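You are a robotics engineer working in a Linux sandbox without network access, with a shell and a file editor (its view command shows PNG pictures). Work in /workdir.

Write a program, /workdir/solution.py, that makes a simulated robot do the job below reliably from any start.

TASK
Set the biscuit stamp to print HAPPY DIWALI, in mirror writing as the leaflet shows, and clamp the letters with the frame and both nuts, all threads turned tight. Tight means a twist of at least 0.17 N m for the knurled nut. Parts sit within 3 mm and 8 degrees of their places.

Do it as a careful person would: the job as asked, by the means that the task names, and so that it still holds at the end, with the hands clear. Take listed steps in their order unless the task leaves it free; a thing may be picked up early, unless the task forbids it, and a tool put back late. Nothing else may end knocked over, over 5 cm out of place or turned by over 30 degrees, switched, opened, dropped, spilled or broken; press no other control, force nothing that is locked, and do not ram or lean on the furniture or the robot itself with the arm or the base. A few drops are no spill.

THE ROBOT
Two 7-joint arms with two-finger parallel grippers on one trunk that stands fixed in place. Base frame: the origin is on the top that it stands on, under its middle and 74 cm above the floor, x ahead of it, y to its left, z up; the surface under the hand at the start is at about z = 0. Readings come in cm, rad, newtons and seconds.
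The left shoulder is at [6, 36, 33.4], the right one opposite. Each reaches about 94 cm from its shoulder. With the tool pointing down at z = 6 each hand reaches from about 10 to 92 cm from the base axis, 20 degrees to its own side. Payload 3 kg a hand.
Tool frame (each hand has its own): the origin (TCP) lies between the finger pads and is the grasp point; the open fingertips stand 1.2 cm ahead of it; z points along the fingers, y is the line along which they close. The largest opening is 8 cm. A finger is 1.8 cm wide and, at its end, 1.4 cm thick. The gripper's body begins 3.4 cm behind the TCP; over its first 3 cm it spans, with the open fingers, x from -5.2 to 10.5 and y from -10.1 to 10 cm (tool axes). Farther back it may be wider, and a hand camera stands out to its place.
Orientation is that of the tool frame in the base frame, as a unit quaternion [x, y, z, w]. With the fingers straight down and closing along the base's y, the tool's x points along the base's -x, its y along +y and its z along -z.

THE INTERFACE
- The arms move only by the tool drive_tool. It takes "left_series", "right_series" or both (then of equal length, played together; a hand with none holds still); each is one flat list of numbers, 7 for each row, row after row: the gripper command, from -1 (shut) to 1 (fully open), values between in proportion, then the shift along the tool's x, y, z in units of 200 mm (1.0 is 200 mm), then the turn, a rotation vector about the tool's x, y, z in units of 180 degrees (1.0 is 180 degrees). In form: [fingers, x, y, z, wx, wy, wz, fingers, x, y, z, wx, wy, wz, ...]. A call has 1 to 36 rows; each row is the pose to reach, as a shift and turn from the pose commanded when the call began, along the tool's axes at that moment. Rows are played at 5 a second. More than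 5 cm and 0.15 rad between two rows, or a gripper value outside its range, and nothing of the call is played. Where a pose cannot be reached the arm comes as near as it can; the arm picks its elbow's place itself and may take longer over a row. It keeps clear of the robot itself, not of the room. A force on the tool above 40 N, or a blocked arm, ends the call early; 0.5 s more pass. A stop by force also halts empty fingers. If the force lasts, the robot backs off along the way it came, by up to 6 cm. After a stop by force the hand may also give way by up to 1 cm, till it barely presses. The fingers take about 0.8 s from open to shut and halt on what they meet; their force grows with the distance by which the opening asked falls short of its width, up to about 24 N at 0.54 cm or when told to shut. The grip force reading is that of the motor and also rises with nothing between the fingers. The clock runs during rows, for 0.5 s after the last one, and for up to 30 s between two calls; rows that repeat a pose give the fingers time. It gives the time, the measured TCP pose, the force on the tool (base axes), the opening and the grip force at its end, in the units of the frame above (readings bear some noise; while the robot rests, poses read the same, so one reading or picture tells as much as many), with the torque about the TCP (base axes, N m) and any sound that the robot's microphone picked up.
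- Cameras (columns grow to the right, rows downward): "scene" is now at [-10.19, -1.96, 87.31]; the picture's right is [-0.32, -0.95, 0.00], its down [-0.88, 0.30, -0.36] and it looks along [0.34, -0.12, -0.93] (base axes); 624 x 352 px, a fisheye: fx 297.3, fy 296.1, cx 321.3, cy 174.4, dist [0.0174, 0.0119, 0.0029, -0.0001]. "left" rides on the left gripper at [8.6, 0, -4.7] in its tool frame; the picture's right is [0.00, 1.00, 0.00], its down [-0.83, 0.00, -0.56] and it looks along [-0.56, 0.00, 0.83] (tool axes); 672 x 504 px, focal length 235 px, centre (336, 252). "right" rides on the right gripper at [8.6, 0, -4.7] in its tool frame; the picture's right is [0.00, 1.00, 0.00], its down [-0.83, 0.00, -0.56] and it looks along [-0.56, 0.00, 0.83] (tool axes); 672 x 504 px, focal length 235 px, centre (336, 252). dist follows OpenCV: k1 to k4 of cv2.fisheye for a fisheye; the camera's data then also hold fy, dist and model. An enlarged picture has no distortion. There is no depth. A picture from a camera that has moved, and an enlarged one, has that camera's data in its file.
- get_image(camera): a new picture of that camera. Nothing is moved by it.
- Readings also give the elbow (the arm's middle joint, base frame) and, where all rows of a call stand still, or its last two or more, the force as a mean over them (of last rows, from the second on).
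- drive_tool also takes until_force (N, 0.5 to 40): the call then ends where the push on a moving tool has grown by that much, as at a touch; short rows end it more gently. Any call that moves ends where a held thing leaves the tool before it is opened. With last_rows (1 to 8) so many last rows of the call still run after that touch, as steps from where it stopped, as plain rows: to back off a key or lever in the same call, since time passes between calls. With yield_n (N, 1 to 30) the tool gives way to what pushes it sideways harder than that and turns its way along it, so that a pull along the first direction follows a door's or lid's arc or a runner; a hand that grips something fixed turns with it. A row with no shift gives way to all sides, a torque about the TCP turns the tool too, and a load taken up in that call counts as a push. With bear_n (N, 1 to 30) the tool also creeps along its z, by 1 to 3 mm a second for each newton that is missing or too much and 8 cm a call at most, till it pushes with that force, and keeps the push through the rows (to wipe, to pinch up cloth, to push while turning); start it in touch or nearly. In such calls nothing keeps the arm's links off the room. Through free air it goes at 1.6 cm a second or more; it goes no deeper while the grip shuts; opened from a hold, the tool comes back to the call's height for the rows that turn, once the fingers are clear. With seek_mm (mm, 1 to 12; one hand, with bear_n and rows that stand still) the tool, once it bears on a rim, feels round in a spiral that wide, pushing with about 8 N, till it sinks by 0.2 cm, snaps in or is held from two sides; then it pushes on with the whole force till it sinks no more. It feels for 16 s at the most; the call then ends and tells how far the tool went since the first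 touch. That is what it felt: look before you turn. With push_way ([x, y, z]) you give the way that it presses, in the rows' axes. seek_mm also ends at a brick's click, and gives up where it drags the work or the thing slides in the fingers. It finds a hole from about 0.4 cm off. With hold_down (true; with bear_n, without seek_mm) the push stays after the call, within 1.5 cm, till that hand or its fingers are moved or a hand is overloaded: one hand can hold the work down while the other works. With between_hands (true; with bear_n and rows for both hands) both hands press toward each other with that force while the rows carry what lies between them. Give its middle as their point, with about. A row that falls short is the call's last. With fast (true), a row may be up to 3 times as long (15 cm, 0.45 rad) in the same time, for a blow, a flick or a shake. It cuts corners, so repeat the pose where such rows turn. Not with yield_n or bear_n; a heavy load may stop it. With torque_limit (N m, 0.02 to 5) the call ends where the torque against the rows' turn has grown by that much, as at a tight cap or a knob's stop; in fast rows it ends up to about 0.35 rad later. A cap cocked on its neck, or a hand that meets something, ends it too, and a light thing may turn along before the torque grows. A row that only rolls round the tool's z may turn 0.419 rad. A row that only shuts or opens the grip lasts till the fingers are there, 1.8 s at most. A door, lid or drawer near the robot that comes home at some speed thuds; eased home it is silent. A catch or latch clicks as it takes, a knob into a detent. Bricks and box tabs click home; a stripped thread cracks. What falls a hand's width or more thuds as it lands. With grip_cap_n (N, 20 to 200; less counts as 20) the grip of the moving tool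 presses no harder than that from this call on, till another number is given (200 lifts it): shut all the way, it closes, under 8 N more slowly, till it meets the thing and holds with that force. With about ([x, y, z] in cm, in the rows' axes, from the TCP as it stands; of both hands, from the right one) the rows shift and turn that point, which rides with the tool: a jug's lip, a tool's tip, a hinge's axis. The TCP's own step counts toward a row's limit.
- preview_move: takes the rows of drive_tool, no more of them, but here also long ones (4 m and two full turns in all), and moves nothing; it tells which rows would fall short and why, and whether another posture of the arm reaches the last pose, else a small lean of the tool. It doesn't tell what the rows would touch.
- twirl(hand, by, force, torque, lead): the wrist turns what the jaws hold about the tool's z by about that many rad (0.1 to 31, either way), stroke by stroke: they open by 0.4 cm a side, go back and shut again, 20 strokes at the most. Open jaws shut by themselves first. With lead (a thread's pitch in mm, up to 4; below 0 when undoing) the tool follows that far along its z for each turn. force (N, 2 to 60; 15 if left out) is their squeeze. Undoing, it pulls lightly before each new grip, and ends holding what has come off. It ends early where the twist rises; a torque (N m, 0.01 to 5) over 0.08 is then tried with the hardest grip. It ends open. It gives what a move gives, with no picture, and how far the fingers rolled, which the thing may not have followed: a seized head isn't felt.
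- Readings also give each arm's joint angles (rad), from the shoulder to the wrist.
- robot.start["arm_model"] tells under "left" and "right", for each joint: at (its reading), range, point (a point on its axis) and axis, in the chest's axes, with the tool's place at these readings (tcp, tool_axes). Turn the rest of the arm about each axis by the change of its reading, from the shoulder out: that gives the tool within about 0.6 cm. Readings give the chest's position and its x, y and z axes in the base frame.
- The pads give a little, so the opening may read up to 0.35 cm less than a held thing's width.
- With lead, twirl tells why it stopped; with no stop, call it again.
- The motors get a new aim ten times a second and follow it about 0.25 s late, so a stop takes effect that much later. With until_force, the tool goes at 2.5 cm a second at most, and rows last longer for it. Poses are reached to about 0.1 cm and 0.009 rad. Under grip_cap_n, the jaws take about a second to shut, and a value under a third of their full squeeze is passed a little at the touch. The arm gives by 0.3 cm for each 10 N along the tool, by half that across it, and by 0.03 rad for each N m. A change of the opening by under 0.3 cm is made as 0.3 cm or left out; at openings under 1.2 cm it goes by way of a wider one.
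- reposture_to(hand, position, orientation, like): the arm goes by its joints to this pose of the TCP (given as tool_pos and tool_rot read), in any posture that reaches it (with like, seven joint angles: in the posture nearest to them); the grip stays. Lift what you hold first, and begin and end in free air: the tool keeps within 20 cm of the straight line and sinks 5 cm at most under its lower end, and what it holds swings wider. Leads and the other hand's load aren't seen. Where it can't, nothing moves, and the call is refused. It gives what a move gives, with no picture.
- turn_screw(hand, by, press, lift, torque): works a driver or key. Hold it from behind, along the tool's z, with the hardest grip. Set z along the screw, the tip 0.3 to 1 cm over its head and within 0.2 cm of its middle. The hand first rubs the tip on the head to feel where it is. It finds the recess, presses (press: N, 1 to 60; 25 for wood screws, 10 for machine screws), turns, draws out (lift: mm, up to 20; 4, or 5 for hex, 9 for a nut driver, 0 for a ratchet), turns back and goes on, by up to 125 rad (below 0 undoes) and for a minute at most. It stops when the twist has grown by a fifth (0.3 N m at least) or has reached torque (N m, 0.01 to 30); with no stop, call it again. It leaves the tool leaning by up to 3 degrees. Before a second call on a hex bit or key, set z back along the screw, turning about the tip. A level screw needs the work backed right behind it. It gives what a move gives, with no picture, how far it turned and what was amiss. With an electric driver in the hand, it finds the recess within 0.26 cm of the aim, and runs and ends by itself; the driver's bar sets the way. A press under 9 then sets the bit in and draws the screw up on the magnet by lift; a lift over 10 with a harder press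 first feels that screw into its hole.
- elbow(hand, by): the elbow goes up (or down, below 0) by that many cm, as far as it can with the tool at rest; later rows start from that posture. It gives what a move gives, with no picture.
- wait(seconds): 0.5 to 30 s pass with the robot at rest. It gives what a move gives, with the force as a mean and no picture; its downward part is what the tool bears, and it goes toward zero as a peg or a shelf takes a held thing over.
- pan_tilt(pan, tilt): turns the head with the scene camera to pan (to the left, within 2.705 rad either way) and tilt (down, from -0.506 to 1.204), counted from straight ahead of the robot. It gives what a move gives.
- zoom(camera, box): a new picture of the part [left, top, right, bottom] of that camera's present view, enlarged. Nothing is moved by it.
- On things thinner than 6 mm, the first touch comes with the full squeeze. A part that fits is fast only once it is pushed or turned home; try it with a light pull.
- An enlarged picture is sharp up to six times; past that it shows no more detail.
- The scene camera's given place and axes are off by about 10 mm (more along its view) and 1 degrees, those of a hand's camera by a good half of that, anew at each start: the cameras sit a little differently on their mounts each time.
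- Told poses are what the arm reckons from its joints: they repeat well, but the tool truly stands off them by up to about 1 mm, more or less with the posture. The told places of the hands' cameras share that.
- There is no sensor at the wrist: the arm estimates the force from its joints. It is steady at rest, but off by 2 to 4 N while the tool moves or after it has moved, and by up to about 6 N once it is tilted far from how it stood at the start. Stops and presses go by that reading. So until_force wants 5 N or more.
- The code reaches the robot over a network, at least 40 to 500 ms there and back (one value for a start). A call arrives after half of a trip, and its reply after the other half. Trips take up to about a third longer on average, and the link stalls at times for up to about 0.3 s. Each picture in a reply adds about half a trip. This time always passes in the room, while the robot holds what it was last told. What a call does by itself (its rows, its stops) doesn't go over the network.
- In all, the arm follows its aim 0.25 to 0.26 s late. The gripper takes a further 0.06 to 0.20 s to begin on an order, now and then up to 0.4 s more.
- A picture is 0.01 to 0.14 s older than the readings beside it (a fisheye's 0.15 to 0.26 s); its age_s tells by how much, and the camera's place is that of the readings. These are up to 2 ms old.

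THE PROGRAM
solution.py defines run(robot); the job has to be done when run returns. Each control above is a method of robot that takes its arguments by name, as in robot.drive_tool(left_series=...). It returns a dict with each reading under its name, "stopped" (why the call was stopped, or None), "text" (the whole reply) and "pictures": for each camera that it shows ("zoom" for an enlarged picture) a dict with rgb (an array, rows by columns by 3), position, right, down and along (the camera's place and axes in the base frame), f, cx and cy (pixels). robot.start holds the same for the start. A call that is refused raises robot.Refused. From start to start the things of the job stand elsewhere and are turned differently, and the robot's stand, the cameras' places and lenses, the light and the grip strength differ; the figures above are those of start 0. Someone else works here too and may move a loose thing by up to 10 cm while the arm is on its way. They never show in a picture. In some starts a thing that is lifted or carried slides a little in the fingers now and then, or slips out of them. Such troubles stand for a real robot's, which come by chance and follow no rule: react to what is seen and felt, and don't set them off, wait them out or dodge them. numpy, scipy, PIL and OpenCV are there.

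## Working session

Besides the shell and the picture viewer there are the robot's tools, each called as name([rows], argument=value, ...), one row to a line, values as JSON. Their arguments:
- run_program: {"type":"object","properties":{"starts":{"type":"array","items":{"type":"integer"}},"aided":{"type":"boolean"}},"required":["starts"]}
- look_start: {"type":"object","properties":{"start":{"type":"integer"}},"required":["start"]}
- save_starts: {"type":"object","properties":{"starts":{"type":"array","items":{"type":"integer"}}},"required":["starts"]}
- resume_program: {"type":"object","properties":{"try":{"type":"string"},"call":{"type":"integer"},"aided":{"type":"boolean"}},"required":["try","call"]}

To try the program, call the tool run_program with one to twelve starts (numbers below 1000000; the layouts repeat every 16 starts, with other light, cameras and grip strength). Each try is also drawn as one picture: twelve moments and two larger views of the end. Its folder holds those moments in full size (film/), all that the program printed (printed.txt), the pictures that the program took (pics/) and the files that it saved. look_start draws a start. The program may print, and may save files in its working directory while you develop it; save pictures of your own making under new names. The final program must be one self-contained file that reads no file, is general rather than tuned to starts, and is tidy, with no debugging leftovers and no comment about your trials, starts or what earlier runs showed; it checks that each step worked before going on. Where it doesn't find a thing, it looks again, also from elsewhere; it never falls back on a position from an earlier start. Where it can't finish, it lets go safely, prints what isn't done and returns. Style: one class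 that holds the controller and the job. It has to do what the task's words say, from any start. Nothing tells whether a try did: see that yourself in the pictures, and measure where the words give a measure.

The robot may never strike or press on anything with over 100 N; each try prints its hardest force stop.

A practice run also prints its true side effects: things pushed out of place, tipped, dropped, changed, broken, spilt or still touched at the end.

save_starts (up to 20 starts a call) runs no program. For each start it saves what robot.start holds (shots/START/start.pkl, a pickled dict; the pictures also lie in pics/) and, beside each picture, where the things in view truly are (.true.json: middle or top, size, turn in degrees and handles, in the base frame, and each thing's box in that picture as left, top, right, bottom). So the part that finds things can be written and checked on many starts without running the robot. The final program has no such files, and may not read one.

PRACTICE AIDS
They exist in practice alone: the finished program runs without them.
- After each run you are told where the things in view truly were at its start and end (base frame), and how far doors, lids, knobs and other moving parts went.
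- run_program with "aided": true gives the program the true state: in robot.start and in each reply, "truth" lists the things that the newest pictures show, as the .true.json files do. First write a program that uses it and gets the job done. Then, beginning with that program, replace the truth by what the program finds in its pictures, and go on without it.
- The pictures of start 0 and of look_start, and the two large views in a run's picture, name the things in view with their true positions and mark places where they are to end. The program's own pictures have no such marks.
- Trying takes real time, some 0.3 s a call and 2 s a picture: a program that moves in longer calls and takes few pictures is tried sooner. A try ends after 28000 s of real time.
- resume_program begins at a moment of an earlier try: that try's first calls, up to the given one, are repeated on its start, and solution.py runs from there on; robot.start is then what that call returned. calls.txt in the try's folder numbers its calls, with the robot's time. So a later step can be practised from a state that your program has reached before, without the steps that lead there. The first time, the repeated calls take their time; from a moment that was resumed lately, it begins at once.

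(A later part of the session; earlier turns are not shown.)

```bash
cd /workdir; cat dev/src/g_job.py
```

```text
    # ------------------------------------------------------------ taking and putting down

    def plan_seating(self, arm, seat, held, width, obstacles):
        plans = []
        for place in seatings(seat):
            goal = self.block @ place @ inverse(held)
            way = [goal, raised(goal, 1.5)]
            stops = [raised(goal, 6.5), goal]
            if seat.kind == "nut":
                stops.append(self.turned(goal, seat, -np.ptp(seat.stroke) / 2))
                way.append(stops[-1])
            if self.room_for_hand(way, width + RELEASE, obstacles).min() > 0.03:
                plan = self.posture(arm, stops, obstacles)
                if plan:
                    plan.place = place
                    plan.cost += 12 * max(0.24 - self.room_for_hand(way, width, obstacles).min(), 0)
                    plans.append(plan)
        return cheapest(plans)

    def plan_pick(self, things, seat):
        """The best way to take one of these things; with a seat, to take it straight there. A grip
        is at hand when a hand already hovers over it and has seen the thing from there."""
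        best, onward = None, {}
        around = {id(thing): self.obstacles([thing]) for thing in things}
        grips = (grips_on(thing, bool(seat)) for thing in things)
        for grip in merge(*grips, key=lambda grip: grip.cost):
            if best and grip.cost > best.cost - 0.2:
                break
            grip.at_hand = [arm for arm in self.arms
                            if grip.thing.close and alike(arm.aim, grip.stops[0], 3, 0.3)]
            cost, obstacles = grip.cost - len(grip.at_hand), around[id(grip.thing)]
            if (best and cost > best.cost - 1.2
                    or self.room_for_hand([grip.tool], grip.opening, obstacles)[0] < 0.1):
                continue
            lift = grip.stops[1][:3, 3] - grip.tool[:3, 3]
            room = self.room_for_hand([pose(share * lift) @ grip.tool for share in (0.25, 0.6, 1)]
                                      + grip.stops[:1], grip.opening, obstacles).min()
            cost += 4 * max(0.6 - room, 0)
            if room < 0.1 or best and cost > best.cost - 1.2:
                continue
            for arm in grip.at_hand or self.arms:
                plan = self.posture(arm, grip.stops, obstacles)
                if plan and seat:
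                    key = (arm.name, id(grip.thing), *grip.held.round(2).ravel())
                    if key not in onward:
                        onward[key] = self.plan_seating(arm, seat, grip.held, grip.width, obstacles)
                    if not onward[key]:
                        continue
                    plan.cost += onward[key].cost
                if plan:
                    plan.cost, plan.grip, plan.direct = plan.cost + cost, grip, bool(seat)
                    best = cheapest([best, plan])
        return best

    def take(self, plan):
        arm, grip, thing = plan.arm, plan.grip, plan.grip.thing
        hover, above, goal = grip.stops
        self.move(arm, above if apart(arm.aim, hover)[0] < 0.6 else hover, grip.opening, rest=0)
        touched = self.feel(arm, above) or self.feel(arm, self.true_up(arm, goal), 0.35)
        note("touch" if touched else "", self, arm, grip.tool)
        if touched and apart(self.tool(arm), goal)[0] > 0.3:
            raise RuntimeError(f"the fingers met something at the {name_of(thing)}")
        self.set_fingers(arm, 0.0)
        note("grip", self, arm, grip)
        if not grip.width - (0.25 if plan.direct else 1.0) < self.width(arm) < grip.width + 0.25:
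            self.set_fingers(arm, grip.opening)
            raise RuntimeError(f"the fingers didn't close well on the {name_of(thing)}")
        miss = (inverse(goal) @ self.tool(arm))[:3, 3] * (1, 0, 1)
        arm.load = Record(kind=thing.kind, letter=thing.letter, held=pose(-miss) @ grip.held)
        self.things = [other for other in self.things if other is not thing]
        back = [(0.0, above @ pose((0, 0, -k))) for k in (1.2, 2.4, 3.5)]
        if self.drive(arm, self.line(arm, above, None, 0.8) + back):
            raise RuntimeError(f"the {name_of(thing)} is caught on something")

    def release(self, arm, opening):
        arm.load = None
        self.set_fingers(arm, opening)
        self.move(arm, raised(arm.aim, 2.0), step=0.7, rest=0)
        self.move(arm, raised(arm.aim, 3.5))

    def resting_tool(self, load):
        """The tool, over the origin, that sets the load on the table as upright as can be."""
        tools = [fingers_down(0, pitch * DEG) for pitch in range(-36, 58, 2)]
        tools = [raised(tool, -lowest(load.kind, tool @ load.held)) for tool in tools]
        lifts = np.maximum(0.15 - self.room_for_hand(tools, 4, boxes(np.eye(4), [TABLE])), 0)
        centre = corners_of(load.kind, np.eye(4)).mean(0) * (0, 0, 0.7)
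        places = [tool @ load.held for tool in tools]
        unrest = [carry(place, centre)[2] + 0.6 * tilt_of(place) for place in places]
        best = np.argmin(unrest + 3 * lifts)
        return raised(tools[best], lifts[best])

    def plan_put_down(self, arm):
        """A way to a free spot of the table. A part that will lie needs room to be stood up."""
        load, resting, plans = arm.load, self.resting_tool(arm.load), []
        obstacles, low, tall = self.obstacles(), self.low_obstacles(), self.tall_obstacles()
        spots = np.array([(x, y, 6, 0) for x, y in product(range(14, 62, 2), range(-40, 41, 2))])
        free = (np.minimum(gap(spots[:, None] - (0, 0, 5, 0), low, 10),
                           10 if load.kind == "frame" else 5.5)
                + 0.5 * np.minimum(gap(spots[:, None] + (0, 0, 6, 0), tall, 12), 11)
                - 0.02 * np.linalg.norm(spots[:, :2] - arm.aim[:2, 3], axis=1)
                - 0.04 * np.linalg.norm(spots[:, :2] - (28, 0), axis=1))
        for x, y in spots[np.argsort(-free)[:200:5], :2]:
            for yaw in range(0, 360, 30):
                goal = level(x, y, 0, yaw * DEG) @ resting
                place = goal @ load.held
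                plan = (gap(carry_balls(place, OUTSIDES[load.kind]), low) > 0.8
                        and self.room_for_hand([goal], 4, obstacles)[0] > 0.1
                        and self.posture(arm, [raised(goal, 6), goal], obstacles))
                if plan and tilt_of(place) > 35 * DEG:
                    stops = next(grips_on(Record(kind=load.kind, place=place), False)).stops
                    plan.cost += 4 * (self.room_for_hand(stops, 4, low).min() < 1.2 or not any(
                        self.posture(either, stops, obstacles) for either in self.arms))
                plans.append(plan)
            if any(plan and plan.cost < 3 for plan in plans):
                break
        return cheapest(plans)

    def put_down(self, arm):
        load, plan = arm.load, self.plan_put_down(arm)
        if not plan:
            raise RuntimeError(f"no room to put the {name_of(load)} down")
        self.travel(plan)
        goal = plan.stops[1]
        self.move(arm, raised(goal, 2.0), rest=0)
        self.feel(arm, raised(goal, -0.5), 0.2, 6)
        thing = Record(kind=load.kind, letter=load.letter, place=self.tool(arm) @ load.held,
                       close=False, quality=0)
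        self.release(arm, self.width(arm) + 1.6)
        self.things.append(thing)
        self.look_around(arm, middle_of(thing), 8)

    def drag_out(self, thing):
        """Slides a part that is hemmed in toward free room, with the shut fingers on its top."""
        obstacles, middle = self.obstacles([thing]), middle_of(thing)
        top = corners_of(thing.kind, thing.place)[:, 2].max()
        balls = carry_balls(raised(thing.place, 0.3), OUTSIDES[thing.kind])
        rim = balls[balls[:, 2] > middle[2]] * (1, 1, 0, 1) + (0, 0, top - 0.15, 0)

        def freedom(way):
            return sum(gap(carry_balls(pose(way * far), rim), obstacles, far) / far
                       for far in (0.7, 1.5, 3.5))

        way, plans = max(disc(1, 0, 0, sides=16)[0], key=freedom), []
        for arm, yaw in product(self.arms, range(0, 360, 30)):
            touch = level(*middle[:2] + 0.6 * way[:2]) @ pinch(yaw * DEG, 0, top)
            stops = [raised(touch, 5), touch, pose(3.8 * way) @ touch]
            room = self.room_for_hand(stops, 0, obstacles).min()
            plans.append(self.posture(arm, stops, obstacles) if room > 0 else None)
            if plans[-1]:
                plans[-1].cost -= 4 * min(room, 0.5)
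        plan = cheapest(plans)
        if not plan:
            raise RuntimeError(f"the {name_of(thing)} is out of reach")
        arm = plan.arm
        self.travel(plan)
        if not thing.close:
            self.move(arm, plan.stops[0], 5.0)
            return self.look_around(arm, middle, 8)
        self.move(arm, raised(plan.stops[1], 1.2), 0.0, rest=4)
        if self.feel(arm, raised(plan.stops[1], -0.5), 0.15, 6):
            self.move(arm, raised(arm.aim, -0.15))
            self.feel(arm, pose(3.8 * way) @ arm.aim, 0.3, 15)
        self.release(arm, 0.0)
        self.move(arm, arm.aim, 5.0)
        self.look_around(arm, middle + 2 * way, 8)

    def candidates(self, seat):
        """Loose things that suit the seat, or else tiles whose letter can't be read as they lie."""
        def suiting(letter):
            return [thing for thing in self.things
                    if thing.kind == seat.kind and thing.letter == letter]

        def known():
            return suiting(seat.letter) or suiting(None)

        if not known():
            self.survey()
        if not known():
            self.search(seat.kind, known)
        if not known():
            raise RuntimeError(f"no {name_of(seat)} is to be found")
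        return known()

    def fetch(self, seat):
        """Gets a part for the seat into a hand, moving it first if need be; gives the arm."""
        self.empty_hands()
        for _ in range(16):
            things = self.candidates(seat)
            plan = (things[0].letter == seat.letter and self.plan_pick(things, seat)
                    or self.plan_pick(things, None))
            note("plan", self, plan)
            if not plan:
                self.drag_out(max(things, key=lambda thing: thing.close))
            elif not plan.grip.at_hand:
                self.travel(plan)
                self.move(plan.arm, plan.stops[0], max(plan.grip.opening, 3.0))
                span = 10 if seat is FRAME_SEAT else 8
                self.look_around(plan.arm, middle_of(plan.grip.thing), span)
            else:
                self.take(plan)
                if plan.direct:
                    return plan.arm
                self.put_down(plan.arm)
        raise RuntimeError(f"the {name_of(seat)} can't be got hold of")

    # ------------------------------------------------------------ the job

    def turned(self, tool, seat, angle):
        stud = level(*carry(self.block, seat.place[:3, 3]))
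        return stud @ level(0, 0, 0, angle) @ inverse(stud) @ tool

    def insert(self, arm, seat):
        """Lowers the load into its seat, feeling for the way in; tells whether it went home."""
        load, entry = arm.load, ENTRY[seat.kind]
        plan = self.plan_seating(arm, seat, load.held, self.width(arm), self.obstacles())
        if not plan:
            return False
        self.travel(plan)
        for offsets in SEARCH_OFFSETS:
            goal = self.block @ plan.place @ inverse(load.held)
            self.move(arm, raised(goal, LOOKING_HEIGHT - seat.place[2, 3]), rest=2)
            self.measure_load(arm)
            self.locate_block(arm, carry(self.block, seat.place[:3, 3] * (0.6, 0.4, 1)))
            goal = self.block @ plan.place @ inverse(load.held)
            if self.room_for_hand([goal], self.width(arm) + RELEASE, self.obstacles())[0] < -0.15:
                return False
            axes = np.c_[np.cross(goal[:3, 1], (0, 0, 1)), goal[:3, 1]]
            for offset in offsets:
                shifted = pose(axes @ offset * (1.5 if seat is FRAME_SEAT else 1)) @ goal
                over = max(self.tool(arm)[2, 3] - goal[2, 3], entry + 0.3)
                self.move(arm, raised(shifted, over))
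                if over < entry + 0.6 or not self.feel(arm, raised(shifted, entry + 0.3), 0.3, 6):
                    self.move(arm, self.true_up(arm, raised(shifted, entry + 0.3)))
                    self.feel(arm, raised(arm.aim, -entry - 0.6), 0.12, 6, 0.45)
                height = self.tool(arm)[2, 3] - goal[2, 3]
                note("insert", self, arm, offset, height, shifted)
                if height < min(entry / 2, 0.3):
                    return True
                self.move(arm, raised(arm.aim, 0.3), rest=0)
        return False

    def fill(self, seat):
        """Brings the right part to a seat and checks that it is there."""
        arm = self.fetch(seat)
        self.lost_at, self.inspected = None, False
        if not self.insert(arm, seat):
            raise RuntimeError(f"the {name_of(seat)} didn't go into its place")
        if seat.kind == "nut":
            self.move(arm, self.turned(arm.aim, seat, -np.ptp(seat.stroke) / 2))
        self.seated.append(seat)
        self.release(arm, self.width(arm) + RELEASE)
        if not self.in_place(self.locate_block(arm, carry(self.block, seat.place[:3, 3])), seat):
            raise RuntimeError(f"the {name_of(seat)} doesn't show in its place")

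    def inspect(self):
        """Looks at the stamp from above. A part that shows from no side counts as missing."""
        middle, missing = carry(self.block, (0, 0, BLOCK_TOP)), self.seated
        for yaws in ((150, 180, 210), (60, 90, 120), (240, 270, 300)):
            arm = missing and self.vantage(self.arms, middle, yaws, 17)
            if arm:
                view = self.locate_block(arm, middle)
                missing = [seat for seat in missing if not self.in_place(view, seat)]
        if missing is self.seated and missing:
            raise RuntimeError("the stamp can't be looked at")
        self.seated = [seat for seat in self.seated if not among(seat, missing)]
        self.inspected = True

    def nut_tool(self, seat, yaw, pitch=0.0):
        return self.block @ level(*seat.place[:2, 3]) @ pinch(yaw, pitch, NUT_HOME + 0.27)

    def plan_tightening(self, seat, far):
        """Postures for the hand that turns a nut and for the one that steadies the other nut."""
        obstacles, plans = self.obstacles(), []
        cage = self.nut_tool(far, far.outward, -20 * DEG)
        sweep = [self.nut_tool(seat, yaw) for yaw in np.linspace(*seat.stroke, 3)]
        for arm, order in product(self.arms, (1, -1)):
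            jobs = [(arm, [raised(sweep[1], 6), sweep[1]] + sweep),
                    (self.other(arm), [raised(cage, 6), cage])][::order]
            first = self.posture(*jobs[0], obstacles)
            second = first and self.posture(*jobs[1], obstacles,
                                            self.body_balls(first.arm, first.joints))
            if second:
                turn, hold = [first, second][::order]
                plans.append(Record(turn=turn, hold=hold, cost=turn.cost + hold.cost))
        return cheapest(plans)

    def nut_height(self, arm, seat):
        """How far a nut is still from home, as the hand's camera sees it."""
        view = self.locate_block(arm, carry(self.block, seat.place[:3, 3] * (0.8, 1, 1)))
        offset = self.seen_offset(view, seat)
        if offset is None or offset > 0.25:
            raise RuntimeError("the nut doesn't show on its stud")
        return offset + NUT_START - NUT_HOME

    def straddle(self, arm, seat, yaw, pitch):
        """Lowers the open fingers around a nut on its stud."""
        self.move(arm, arm.aim, NUT_CLEAR + 0.2)
        self.nut_height(arm, seat)
        goal = self.nut_tool(seat, yaw, pitch)
        self.move(arm, raised(goal, 2.2))
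        if self.feel(arm, self.true_up(arm, goal), 0.25) and apart(self.tool(arm), goal)[0] > 0.2:
            raise RuntimeError("the fingers met something at the nut")

    def run_down(self, arm, seat, at_yaw):
        """Spins a nut down in strokes with a light grip, until it is all but home."""
        sweep = [at_yaw(yaw) for yaw in np.linspace(*seat.stroke, 4)]
        stroke = ([(NUT_CLEAR, tool) for tool in sweep[::-1] + sweep[:1]]
                  + [(NUT_HELD, tool) for tool in sweep + sweep[-1:]])
        before = np.inf
        while True:
            height = self.nut_height(arm, seat)
            count = int(height / THREAD * 2 * np.pi / np.ptp(seat.stroke))
            if count < 5:
                return
            if height > before - 0.03:
                raise RuntimeError("the nut doesn't go down its thread")
            self.move(arm, sweep[-1], NUT_HELD)
            for done in range(0, count, 3):
                stopped = self.drive(arm, stroke * min(count - done, 3))
                if stopped or self.width(arm) < NUT_HELD + 0.08:
                    raise RuntimeError("the turning hand has lost the nut")
            self.set_fingers(arm, NUT_CLEAR)
            self.move(arm, at_yaw(seat.stroke.mean()))
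            before = height

    def twist(self, holder, seat):
        """The twist on a nut in N m, from what the hand that steadies the block has to bear."""
        lever = (self.tool(holder)[:3, 3] - carry(self.block, seat.place[:3, 3])) / 100
        return -(np.cross(lever, self.read(holder, "force")) + self.read(holder, "torque"))[2]

    def twist_home(self, arm, seat, at_yaw):
        """Turns a nut with the hardest grip until the twist is ample, or has been tight in three
        strokes. The fingers stay square to the block, so that the nut can't roll out of them."""
        holder, firm = self.other(arm), 0
        sweep = [at_yaw(seat.outward + yaw) for yaw in np.linspace(0.4, -0.3, 6)]
        for _ in range(16):
            self.move(arm, sweep[0], NUT_CLEAR)
            self.set_fingers(holder, NUT_CLEAR + 0.2)
            self.readings = self.robot.wait(seconds=1)
            idle, peak = self.twist(holder, seat), 0
            self.set_fingers(holder, NUT_CLEAR - 0.2)
            self.set_fingers(arm, 0.0)
            if self.width(arm) < NUT_HELD:
                raise RuntimeError("the turning hand has lost the nut")
            for tool in sweep[1:]:
                if peak < AMPLE:
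                    self.move(arm, tool, rest=3)
                    peak = max(peak, self.twist(holder, seat) - idle + TABLE_DRAG)
                    note("twist", self, arm, self.twist(holder, seat) - idle)
            self.set_fingers(arm, NUT_CLEAR)
            note("stroke", self, arm, self.twist(holder, seat) - idle)
            firm += peak > TIGHT
            if peak >= AMPLE or firm == 3:
                return
        raise RuntimeError("the nut doesn't come tight")

    def tighten(self, seat):
        """Turns a nut tight, while the other hand keeps the block from turning along."""
        far = NUT_SEATS[seat is NUT_SEATS[0]]
        plan = self.plan_tightening(seat, far)
        if not plan:
            raise RuntimeError("the hands can't both get at the nuts")
        arm, holder = plan.turn.arm, plan.hold.arm
        self.travel(plan.hold)
        self.straddle(holder, far, far.outward, -20 * DEG)
        self.set_fingers(holder, NUT_CLEAR - 0.2)
        self.swing(arm, plan.turn.joints[0])
        self.straddle(arm, seat, seat.stroke.mean(), 0.0)
        centred = arm.aim

        def at_yaw(yaw):
            return centred @ level(0, 0, 0, seat.stroke.mean() - yaw)

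        self.set_fingers(arm, NUT_HELD)
        self.set_fingers(arm, NUT_CLEAR)
        self.run_down(arm, seat, at_yaw)
        self.twist_home(arm, seat, at_yaw)
        self.move(arm, centred, NUT_CLEAR + 0.2)
        self.release(arm, arm.opening)
        if self.nut_height(arm, seat) > 0.12:
            raise RuntimeError("the nut has jammed above the frame")
        self.tight.append(seat)
        self.inspected = False
        self.park(arm)
        self.release(holder, NUT_CLEAR + 0.2)

    def prepare(self):
        self.robot.pan_tilt(pan=0.0, tilt=1.0)
        view = self.survey()
        block_seen = self.block
        for arm in self.arms:
            self.calibrate(arm)
        self.calibrate_head(view, block_seen)
        self.things = []
        self.survey()
        self.calibrated = True

    def clear_hands(self):
        """Lifts both hands off the work and takes them out of the way."""
        for arm in self.arms:
            if arm.aim[2, 3] < 9:
                if not arm.load and self.width(arm) > 0.3:
                    self.set_fingers(arm, max(arm.opening, min(self.width(arm) + RELEASE, 8)))
                self.move(arm, raised(arm.aim, 9.5 - arm.aim[2, 3]), step=1.0)
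        for arm in sorted(self.arms, key=lambda arm: -arm.aim[2, 3]):
            self.park(arm)

    def empty_hands(self):
        for arm in self.arms:
            if arm.load:
                self.put_down(arm)

    def steps_left(self):
        """What is still to do, in the leaflet's order, as (description, action)."""
        def placing(seats):
            return [(f"placing the {name_of(seat)}", partial(self.fill, seat))
                    for seat in seats if not among(seat, self.seated)]

        check = [] if self.inspected else [("checking the stamp", self.inspect)]
        tightening = [("tightening a nut", partial(self.tighten, seat))
                      for seat in NUT_SEATS[::-1] if not among(seat, self.tight)]
        return ([] if self.calibrated else [("finding the parts", self.prepare)]) + (
            placing(TILE_SEATS) + (check + placing([FRAME_SEAT])) * len(placing([FRAME_SEAT]))
            + placing(NUT_SEATS) + (tightening or check))

    def recover(self):
        self.clear_hands()
        if self.calibrated:
            self.survey()
            self.empty_hands()
            if not self.inspected:
                self.inspect()

    def attempt(self, name, action):
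        """Runs a step and tells whether it worked. No trouble may keep the hands from leaving."""
        note("step", self, name)
        self.last_plan = None
        try:
            action()
            return True
        except Exception as trouble:
            print(f"While {name}: {trouble}.")
            self.failed_plans += filter(None, [self.last_plan])
            return False

    def work(self):
        self.attempt("raising the hands", self.rise)
        setbacks = 0
        while self.steps_left() and setbacks < 6:
            if setbacks:
                self.attempt("sorting things out", self.recover)
            done = all(self.attempt(*step) for step in self.steps_left()[:1])
            setbacks = 0 if done else setbacks + 1
        for step in (self.clear_hands, self.empty_hands, self.clear_hands):
            any(self.attempt("taking the hands away", step) for _ in range(3))
        left = [name for name, _ in self.steps_left()]
        print("Not done: " + ", ".join(left) + "." if left else "The stamp is set and clamped.")


def run(robot):
    Stamper(robot).work()
```

```bash
cd /workdir; cat dev/src/f_perceive.py
```

```text
    # ------------------------------------------------------------ pictures

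    def zoom(self, camera, box):
        return self.robot.zoom(camera=camera, box=box)["pictures"]["zoom"]

    def scene_view(self):
        """The whole table from above, pieced together from enlarged views of the head camera."""
        for arm in self.arms:
            self.park(arm)
        whole = self.robot.get_image(camera="scene")["pictures"]["scene"]
        head = camera_of(whole)
        head.place = self.mounts["scene"] @ head.place
        above = camera_above(head, (39, 0, 0), (38, 60), 14)
        total, weight = 0, 1e-6
        for x, y in product((18, 48), (39, 13, -13, -39)):
            seen = carry(inverse(head.place), (x, y, 0))
            off_axis = np.hypot(*seen[:2])
            spot = head.centre + head.f * np.arctan2(off_axis, seen[2]) * seen[:2] / off_axis
            corner = np.clip(spot - 54, 0, np.array(head.size[::-1]) - 108).astype(int).tolist()
            picture = self.zoom("scene", corner + [k + 108 for k in corner])
            camera = camera_of(picture)
            camera.place = self.mounts["scene"] @ camera.place
            share = warp(margins(camera.size), camera, above)[..., None]
            total = total + share * warp(log_colours(picture["rgb"]), camera, above)
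            weight = weight + share
        logs, covered = (total / weight).astype(np.float32), weight[..., 0] > 3
        view = view_of(above, logs, self.tints.setdefault("scene", tint_of(logs[covered])))
        view.hidden |= ~covered
        hide(view, MAST[2:] + [disc(5, 0, 5)], np.eye(4), 4)
        for arm in self.arms:
            hide(view, ARM_POST + ARM_FOOT, level(*arm.shoulder[:2]), 1)
            for *point, radius in self.body_balls(arm):
                size = radius * view.f / (view.place[2, 3] - point[2])
                cv2.circle(view.hidden, project(view, point).astype(int).tolist(), int(size), 1, -1)
        return view

    def hand_view(self, arm, point, span):
        """A picture from the hand, enlarged to show span cm to each side of the point."""
        seen = carry(inverse(self.tool(arm) @ HAND_CAMERA @ self.mounts[arm.name]), point)
        half = HAND_PICTURE / 2 / np.clip(HAND_PICTURE[1] / 2 / HAND_FOCUS * seen[2] / span, 1, 5)
        spot = HAND_PICTURE / 2 + HAND_FOCUS * seen[:2] / seen[2]
        spot = np.clip(spot, half, HAND_PICTURE - half)
        picture = self.zoom(arm.name, np.r_[spot - half, spot + half].round().astype(int).tolist())
        camera, logs = camera_of(picture), log_colours(picture["rgb"])
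        camera.place = camera.place @ self.mounts[arm.name]
        if arm.name not in self.tints:
            spots = project(camera, self.bare)
            spots = spots[((spots > 0) & (spots < camera.size[::-1])).all(1)]
            self.tints[arm.name] = tint_of(sample(logs, spots[None]))
        view = view_of(camera, logs, self.tints[arm.name])
        hide(view, finger_parts(self.width(arm)), self.tool(arm), int(view.f / 70))
        if self.leaflet is not None:
            hide(view, [carry(leaf, slab(21.4, 0.3, 0, 12)) for leaf in LEAVES], self.leaflet, 3)
        return view

    def vantage(self, arms, point, yaws, distance):
        """Takes a hand to where its camera looks at the point; gives that arm, or None."""
        obstacles, plans = self.obstacles(), []
        for arm, yaw, pitch in product(arms, yaws, (0, 20 * DEG)):
            tool = fingers_down(yaw * DEG, pitch)
            tool[:3, 3] = point - carry(tool @ HAND_CAMERA, (0, 0, distance))
            if self.room_for_hand([tool], 8, obstacles)[0] > 1:
                plans.append(self.posture(arm, [tool], obstacles))
        plan = cheapest(plans)
        if plan:
            self.travel(plan)
            self.move(plan.arm, plan.stops[0], 7.0)
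            return plan.arm

    def calibrate(self, arm):
        """Finds how the hand's camera sits, from views of the block."""
        views, block = [], self.block
        self.mounts[arm.name] = np.eye(4)
        for yaw, aside in ((90, 0), (180, 5), (180, -5), (270, 0)):
            middle = carry(block, (0, 0, BLOCK_TOP))
            if self.vantage([arm], middle + (0, aside, 0), [yaw], 17):
                views.append(self.hand_view(arm, middle, 12))

        def seen(values, view):
            return inverse(view.place @ pose(values[:3], values[3:6])) @ block @ pose(
                values[6:9], values[9:])

        if len(views) < 3:
            raise RuntimeError(f"the {arm.name} hand can't look at the block")
        spread = (0.5, 0.5, 0.5, 0.015, 0.015, 0.015, 1.5, 1.5, 0.01, 0.001, 0.001, 0.03)
        values, _ = fit(views, [ROUGH_BLOCK_OUTLINE], seen, spread, (70, 50, 40, 30, 16, 8))
        values, quality = fit(views, STAMP_OUTLINES, seen, spread, (6, 4, 3, 3), values)
        note("calibrate", arm.name, values, quality)
        if quality < 0.6:
            raise RuntimeError(f"the block doesn't show where expected to the {arm.name} hand")
        self.mounts[arm.name] = pose(values[:3], values[3:6])
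        self.block = block @ pose(values[6:9], values[9:])

    def calibrate_head(self, view, block_seen):
        """Corrects the head camera by the block, which the hands have measured."""
        rough = self.block @ inverse(block_seen) @ view.place

        def head(values):
            return rough @ pose(values[:3], values[3:])

        if apart(self.block, block_seen)[0] < 4:
            values, _ = fit([view], [BLOCK_OUTLINE], lambda v, _: inverse(head(v)) @ self.block,
                            (1, 1, 1.5, 0.015, 0.015, 0.015), (8, 4, 3))
            self.mounts["scene"] = head(values) @ inverse(view.place) @ self.mounts["scene"]

    # ------------------------------------------------------------ finding things

    @staticmethod
    def find_large(view, image, outline, yaws, least, near=MIDDLE, reach=(28, 48)):
        """A large thing that stands within reach of a point and shows at least that well."""
        places = [level(*near[:2], 0, yaw * DEG) for yaw in yaws]
        score, place = match(view, image, outline.parts, places, reach, 2.5)[0]
        return refine(view, [outline], place, LYING, 1.2)[0] if score > least else None

    def find_furnishings(self, view):
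        """Finds the walls, the leaflet and the trays in a scene view."""
        table = (abs(view.red) < 0.1) & (view.teal > -0.3) & (view.hidden == 0)
        rows, columns = np.flatnonzero(table.mean(1) > 0.2), np.flatnonzero(table.mean(0) > 0.1)
        self.walls = np.array([at_height(view, np.array(pixel), 0)[:2] for pixel in (
            (columns[-1] - 14, rows[-1]), (columns[0], rows[0] + 14))])
        self.bare = np.array([at_height(view, pixel[::-1] * 20, 0)
                              for pixel in np.argwhere(table[::20, ::20])])
        self.leaflet = self.find_large(view, view.red, LEAFLET_OUTLINE, range(-126, -53, 2), 0.15,
                                       near=(58, 0))
        if self.leaflet is not None:
            hide(view, LEAFLET_PARTS, self.leaflet, 3)
        self.trays, rest = [], copy_of(view)
        for tray in TRAYS:
            place = self.find_large(rest, view.red, tray.outline, range(-180, 0, 3), 0.35)
            if place is not None:
                hide(rest, tray.solids, place, 8)
                self.trays.append(Record(**vars(tray), place=facing(view, RAIL_OUTLINE, place)))

    def find_block(self, view, **where):
        """Tells whether the view shows the block, and notes its place."""
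        block = self.find_large(view, wooden(view), BLOCK_OUTLINE, range(-180, 0, 3), 0.5, **where)
        if block is None:
            return False
        if not self.seated:
            block = facing(view, POCKET_OUTLINE, block)
        elif apart(block, self.block)[1] > np.pi / 2:
            block = block @ level(0, 0, 0, np.pi)
        self.block = block
        return True

    def search_block(self):
        """Looks for the block with the hands, from the middle of the table outward."""
        for spot in sorted(np.array(SEARCH_SPOTS), key=lambda spot: np.linalg.norm(spot - MIDDLE)):
            arm = self.vantage(self.arms, spot, range(0, 360, 45), 36)
            if arm and self.find_block(self.hand_view(arm, spot, 36), near=spot, reach=13):
                return
        raise RuntimeError("the stamp block isn't to be found")

    def find_cloths(self, view):
        """Takes pale patches beside the block for cloths, which the hands keep clear of."""
        pale = (wooden(view) & (view.red < 0.25) & (view.brass < 0.2) & (view.hidden == 0)
                & (paint(view, [slab(10, 6, 0, 5)], inverse(view.place) @ self.block) == 0))
        pale = cv2.morphologyEx(pale.astype(np.uint8), cv2.MORPH_OPEN, np.ones((5, 5), np.uint8))
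        self.cloths = []
        for blob in blobs(pale, 70):
            hull = cv2.convexHull(blob)[:, 0]
            ring = np.float32([at_height(view, pixel, 1.5)[:2] for pixel in hull])
            middle, size, angle = cv2.minAreaRect(ring)
            if cv2.contourArea(ring) > 30 and (middle < self.walls[1] - 3).all():
                self.cloths.append(boxes(level(*middle, 0, angle * DEG),
                                         [slab(size[0] / 2 + 1, size[1] / 2 + 1, -5, 6)], 4))

    def floor_under(self, point):
        if (abs(carry(inverse(self.block), point)[:2]) < (8.8, 4.6)).all():
            return BLOCK_TOP
        return TRAY_FLOOR * any((abs(carry(inverse(tray.place), point)[:2]) < tray.half).all()
                                for tray in self.trays)

    def on_floor(self, view, pixel, height):
        """The point at this pixel that is that far above whatever lies beneath it."""
        for floor in (BLOCK_TOP, TRAY_FLOOR, 0):
            point = at_height(view, pixel, floor + height)
            if self.floor_under(point) >= floor:
                break
        return point

    def identify(self, view, kind, mask, pixel):
        """The part of that kind whose colour shows at the pixel, or None."""
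        if kind == "frame":
            point = self.on_floor(view, pixel, 0.9)
            ranked = match(view, mask, SOLIDS[kind],
                           [level(*point, yaw * DEG) for yaw in range(0, 180, 4)], 5, 4)
            thing = settle(view, kind, None, [ranked[0][1]], 0.6)
            return thing if thing.quality > 0.5 else None
        choices = []
        if kind == "tile":
            top = self.on_floor(view, pixel, TILE_TOP)
            for letter, (place, doubt) in read_letter(view, top).items():
                choices.append(settle(view, kind, letter, [place], 0.15))
                choices[-1].quality += 2 * doubt
            if any(thing.quality > 0.62 for thing in choices):
                return max(choices, key=lambda thing: thing.quality)
        places = resting_poses(view, kind, pixel, self.floor_under(self.on_floor(view, pixel, 0.8)))
        ranked = match(view, mask if kind == "nut" else view.any, OUTLINES[kind][0].parts,
                       places, 0.6, 12)
        upright = next(place for _, place in ranked if tilt_of(place) < 0.1)
        guesses = [upright] + [place for _, place in ranked[:4]]
        choices.append(settle(view, kind, None, guesses, 0.2))
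        thing = max(choices, key=lambda thing: thing.quality + 0.1 * bool(thing.letter))
        return thing if thing.quality > 0.3 else None

    def find_things(self, view, wanted):
        """The tiles, the nuts and the frame that the view shows at wanted points."""
        found, scale = [], view.f / view.place[2, 3]
        for kind, mask, least, most in (("tile", view.red > 0.62, 0.04, 2.5),
                                        ("nut", view.brass > 0.2, 1.2, 12),
                                        ("frame", view.teal > 0.22, 15, 200)):
            joining = int(scale * (0.15 if kind == "nut" else 0.5))
            for blob in blobs(mask & (view.hidden == 0), joining):
                pixel = (blob.min(0) + blob.max(0)) / 2
                point = self.on_floor(view, pixel, 1.5)
                sides = [at_height(view, pixel + step, point[2]) - point for step in np.eye(2)]
                if least < len(blob) * np.linalg.norm(np.cross(*sides)) < most and wanted(point):
                    found.append(self.identify(view, kind, mask, pixel))
        return [thing for thing in found if thing]

    def hide_seated(self, view):
        margin = int(0.2 * view.f / np.linalg.norm(view.place[:3, 3] - self.block[:3, 3]))
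        for seat in self.seated:
            for lift in (0, NUT_HOME - NUT_START) if seat.kind == "nut" else (0,):
                hide(view, SOLIDS[seat.kind], raised(self.block @ seat.place, lift), margin)

    def update_things(self, view, wanted):
        """Brings the list of loose things up to date for the wanted points of the view."""
        self.hide_seated(view)
        found, kept = self.find_things(view, wanted), []
        for thing in self.things:
            if wanted(middle_of(thing)) and shows(view, middle_of(thing)):
                again = settle(view, thing.kind, thing.letter, [thing.place], 0.4)
                again.quality -= 0.1
                found += [again] * int(again.quality > 0.5)
            else:
                kept.append(thing)
        self.things = []
        found.sort(key=lambda thing: -thing.quality - 0.2 * bool(thing.letter))
        for thing in found + kept:
            if not any(same_thing(thing, known) for known in self.things):
                self.things.append(thing)

    def survey(self):
        view = self.scene_view()
        self.unseen = [spot for spot in SEARCH_SPOTS if not shows(view, spot)]
        self.find_furnishings(view)
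        if not self.find_block(view):
            self.search_block()
        self.find_cloths(view)
        self.update_things(view, lambda point: ((point[:2] > self.walls[0] + 1)
                                                & (point[:2] < self.walls[1] - 1)).all())
        note("survey", self)
        return view

    def look_around(self, arm, point, span):
        view = self.hand_view(arm, point, span)
        for tray in self.trays:
            rim = carry(tray.place, tray.outline.points)
            near = np.linalg.norm(rim - point, axis=1) < 9
            if near.sum() > 20:
                stretch = Record(**{**vars(tray.outline), "points": tray.outline.points[near],
                                    "along": tray.outline.along[near]})
                place, quality = refine(view, [stretch], tray.place,
                                        (0.2, 0.2, 0.001, 0.001, 0.001, 0.005), 0.4)
                note("tray", place[:2, 3] - tray.place[:2, 3], quality)
                tray.place = place if quality > 0.4 else tray.place
        self.update_things(view, lambda spot: np.linalg.norm((spot - point)[:2]) < span)
        note("look", self, arm, point, span)

    def search(self, kind, enough):
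        """Looks with the hands until enough() holds: first where a part was lost and at parts
        that were only seen from afar, then over the whole table, from two sides."""
        spots = sorted(SEARCH_SPOTS, key=lambda spot: spot not in self.unseen)
        if self.lost_at is not None:
            first = (*self.lost_at[:2], 0)
            spots.sort(key=lambda spot: np.linalg.norm(np.subtract(spot, first)))
            spots.insert(0, first)
        doubtful = [thing for thing in self.things if thing.kind == kind and not thing.close]
        doubtful.sort(key=lambda thing: thing.quality)
        tours = [(middle_of(thing), 0, 15) for thing in doubtful[:3]]
        for group, side in product((spots[:3], spots[3:]), (0, 1)):
            tours += [(spot, side, 25) for spot in group]
        for spot, side, distance in tours:
            spot = np.array(spot, float)
            yaws = np.array((0, 45, 90, 315)) * np.sign(spot[1] or 1) * -1 + 180 * side
            arm = self.vantage(self.arms, spot, yaws, distance) or self.vantage(
                self.arms, spot, yaws + 180, distance)
            if arm:
                self.look_around(arm, spot, 0.6 * distance)
                if enough():
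                    return

    def locate_block(self, arm, point):
        """Measures the block anew with the hand's camera; gives the view."""
        view = self.hand_view(arm, point, 9)
        bare = copy_of(view)
        self.hide_seated(bare)
        if arm.load:
            hide(bare, SOLIDS[arm.load.kind], self.tool(arm) @ arm.load.held, int(view.f / 50))
        rough, _ = refine(bare, [ROUGH_BLOCK_OUTLINE], self.block, LYING, 1.2)
        block, quality = max((refine(bare, STAMP_OUTLINES, level(*guess[:2, 3], 0, yaw_of(guess)),
                                     (0.2, 0.2, 0.03, 0.002, 0.002, 0.02), 0.15)
                              for guess in (self.block, rough)), key=lambda entry: entry[1])
        note("block", self, block, quality)
        if quality < 0.5:
            raise RuntimeError("the block isn't where it was")
        self.block = block
        return view

    def measure_load(self, arm):
        """Measures how the part sits in the fingers. It may well have slid, but hardly turned."""
        load, tool = arm.load, self.tool(arm)
        expected = tool @ load.held
        view = self.hand_view(arm, carry(expected, (0, 0, 0.6)), 9 if load.kind == "frame" else 2.5)
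        outlines, spread = outlines_of(load), (0.08, 0.05, 0.04, 0.01, 0.03, 0.02)
        if load.kind == "nut":
            view.hidden[:] = 0
            outlines, spread = HELD_NUT, (0.3, 0.1, 0.3, 0.01, 0.03, 0.02)
        best, quality = refine(view, outlines, expected, spread, 0.3, tool)
        wider = 0.25, 0.1, 0.25, 0.01, 0.04, 0.02
        for down, pitch in product((-0.4, 0, 0.4, 0.8), (0, 0.2, -0.2)) if quality < 0.75 else ():
            guess = tool @ pose((0, 0, down), (0, pitch, 0)) @ load.held
            place, other = refine(view, outlines, guess, wider, 0.4, tool)
            other -= 1.5 * apart(place, expected)[1]
            if other > quality:
                best, quality = place, other
        note("load", self, arm, inverse(tool) @ best, 0, quality)
        if quality < 0.4:
            raise RuntimeError(f"the {name_of(load)} doesn't sit well in the fingers")
        load.held = inverse(tool) @ best

    def seen_offset(self, view, seat):
        """How far above its seat a part appears to be, or None if it doesn't show there."""
        outlines = [LETTERS[seat.letter]] if seat.letter else OUTLINES[seat.kind]
        tries = [refine(view, outlines, raised(self.block @ seat.place, up),
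                        (0.03, 0.03, 0.3, 0.005, 0.005, 0.02), 0.25) for up in (0, -0.6, 0.6)]
        place, quality = max(tries, key=lambda entry: entry[1])
        note("seen", name_of(seat), (inverse(self.block @ seat.place) @ place)[:3, 3], quality)
        return (inverse(self.block @ seat.place) @ place)[2, 3] if quality > 0.4 else None

    def in_place(self, view, seat):
        offset = self.seen_offset(view, seat)
        return offset is not None and offset < 0.25
```

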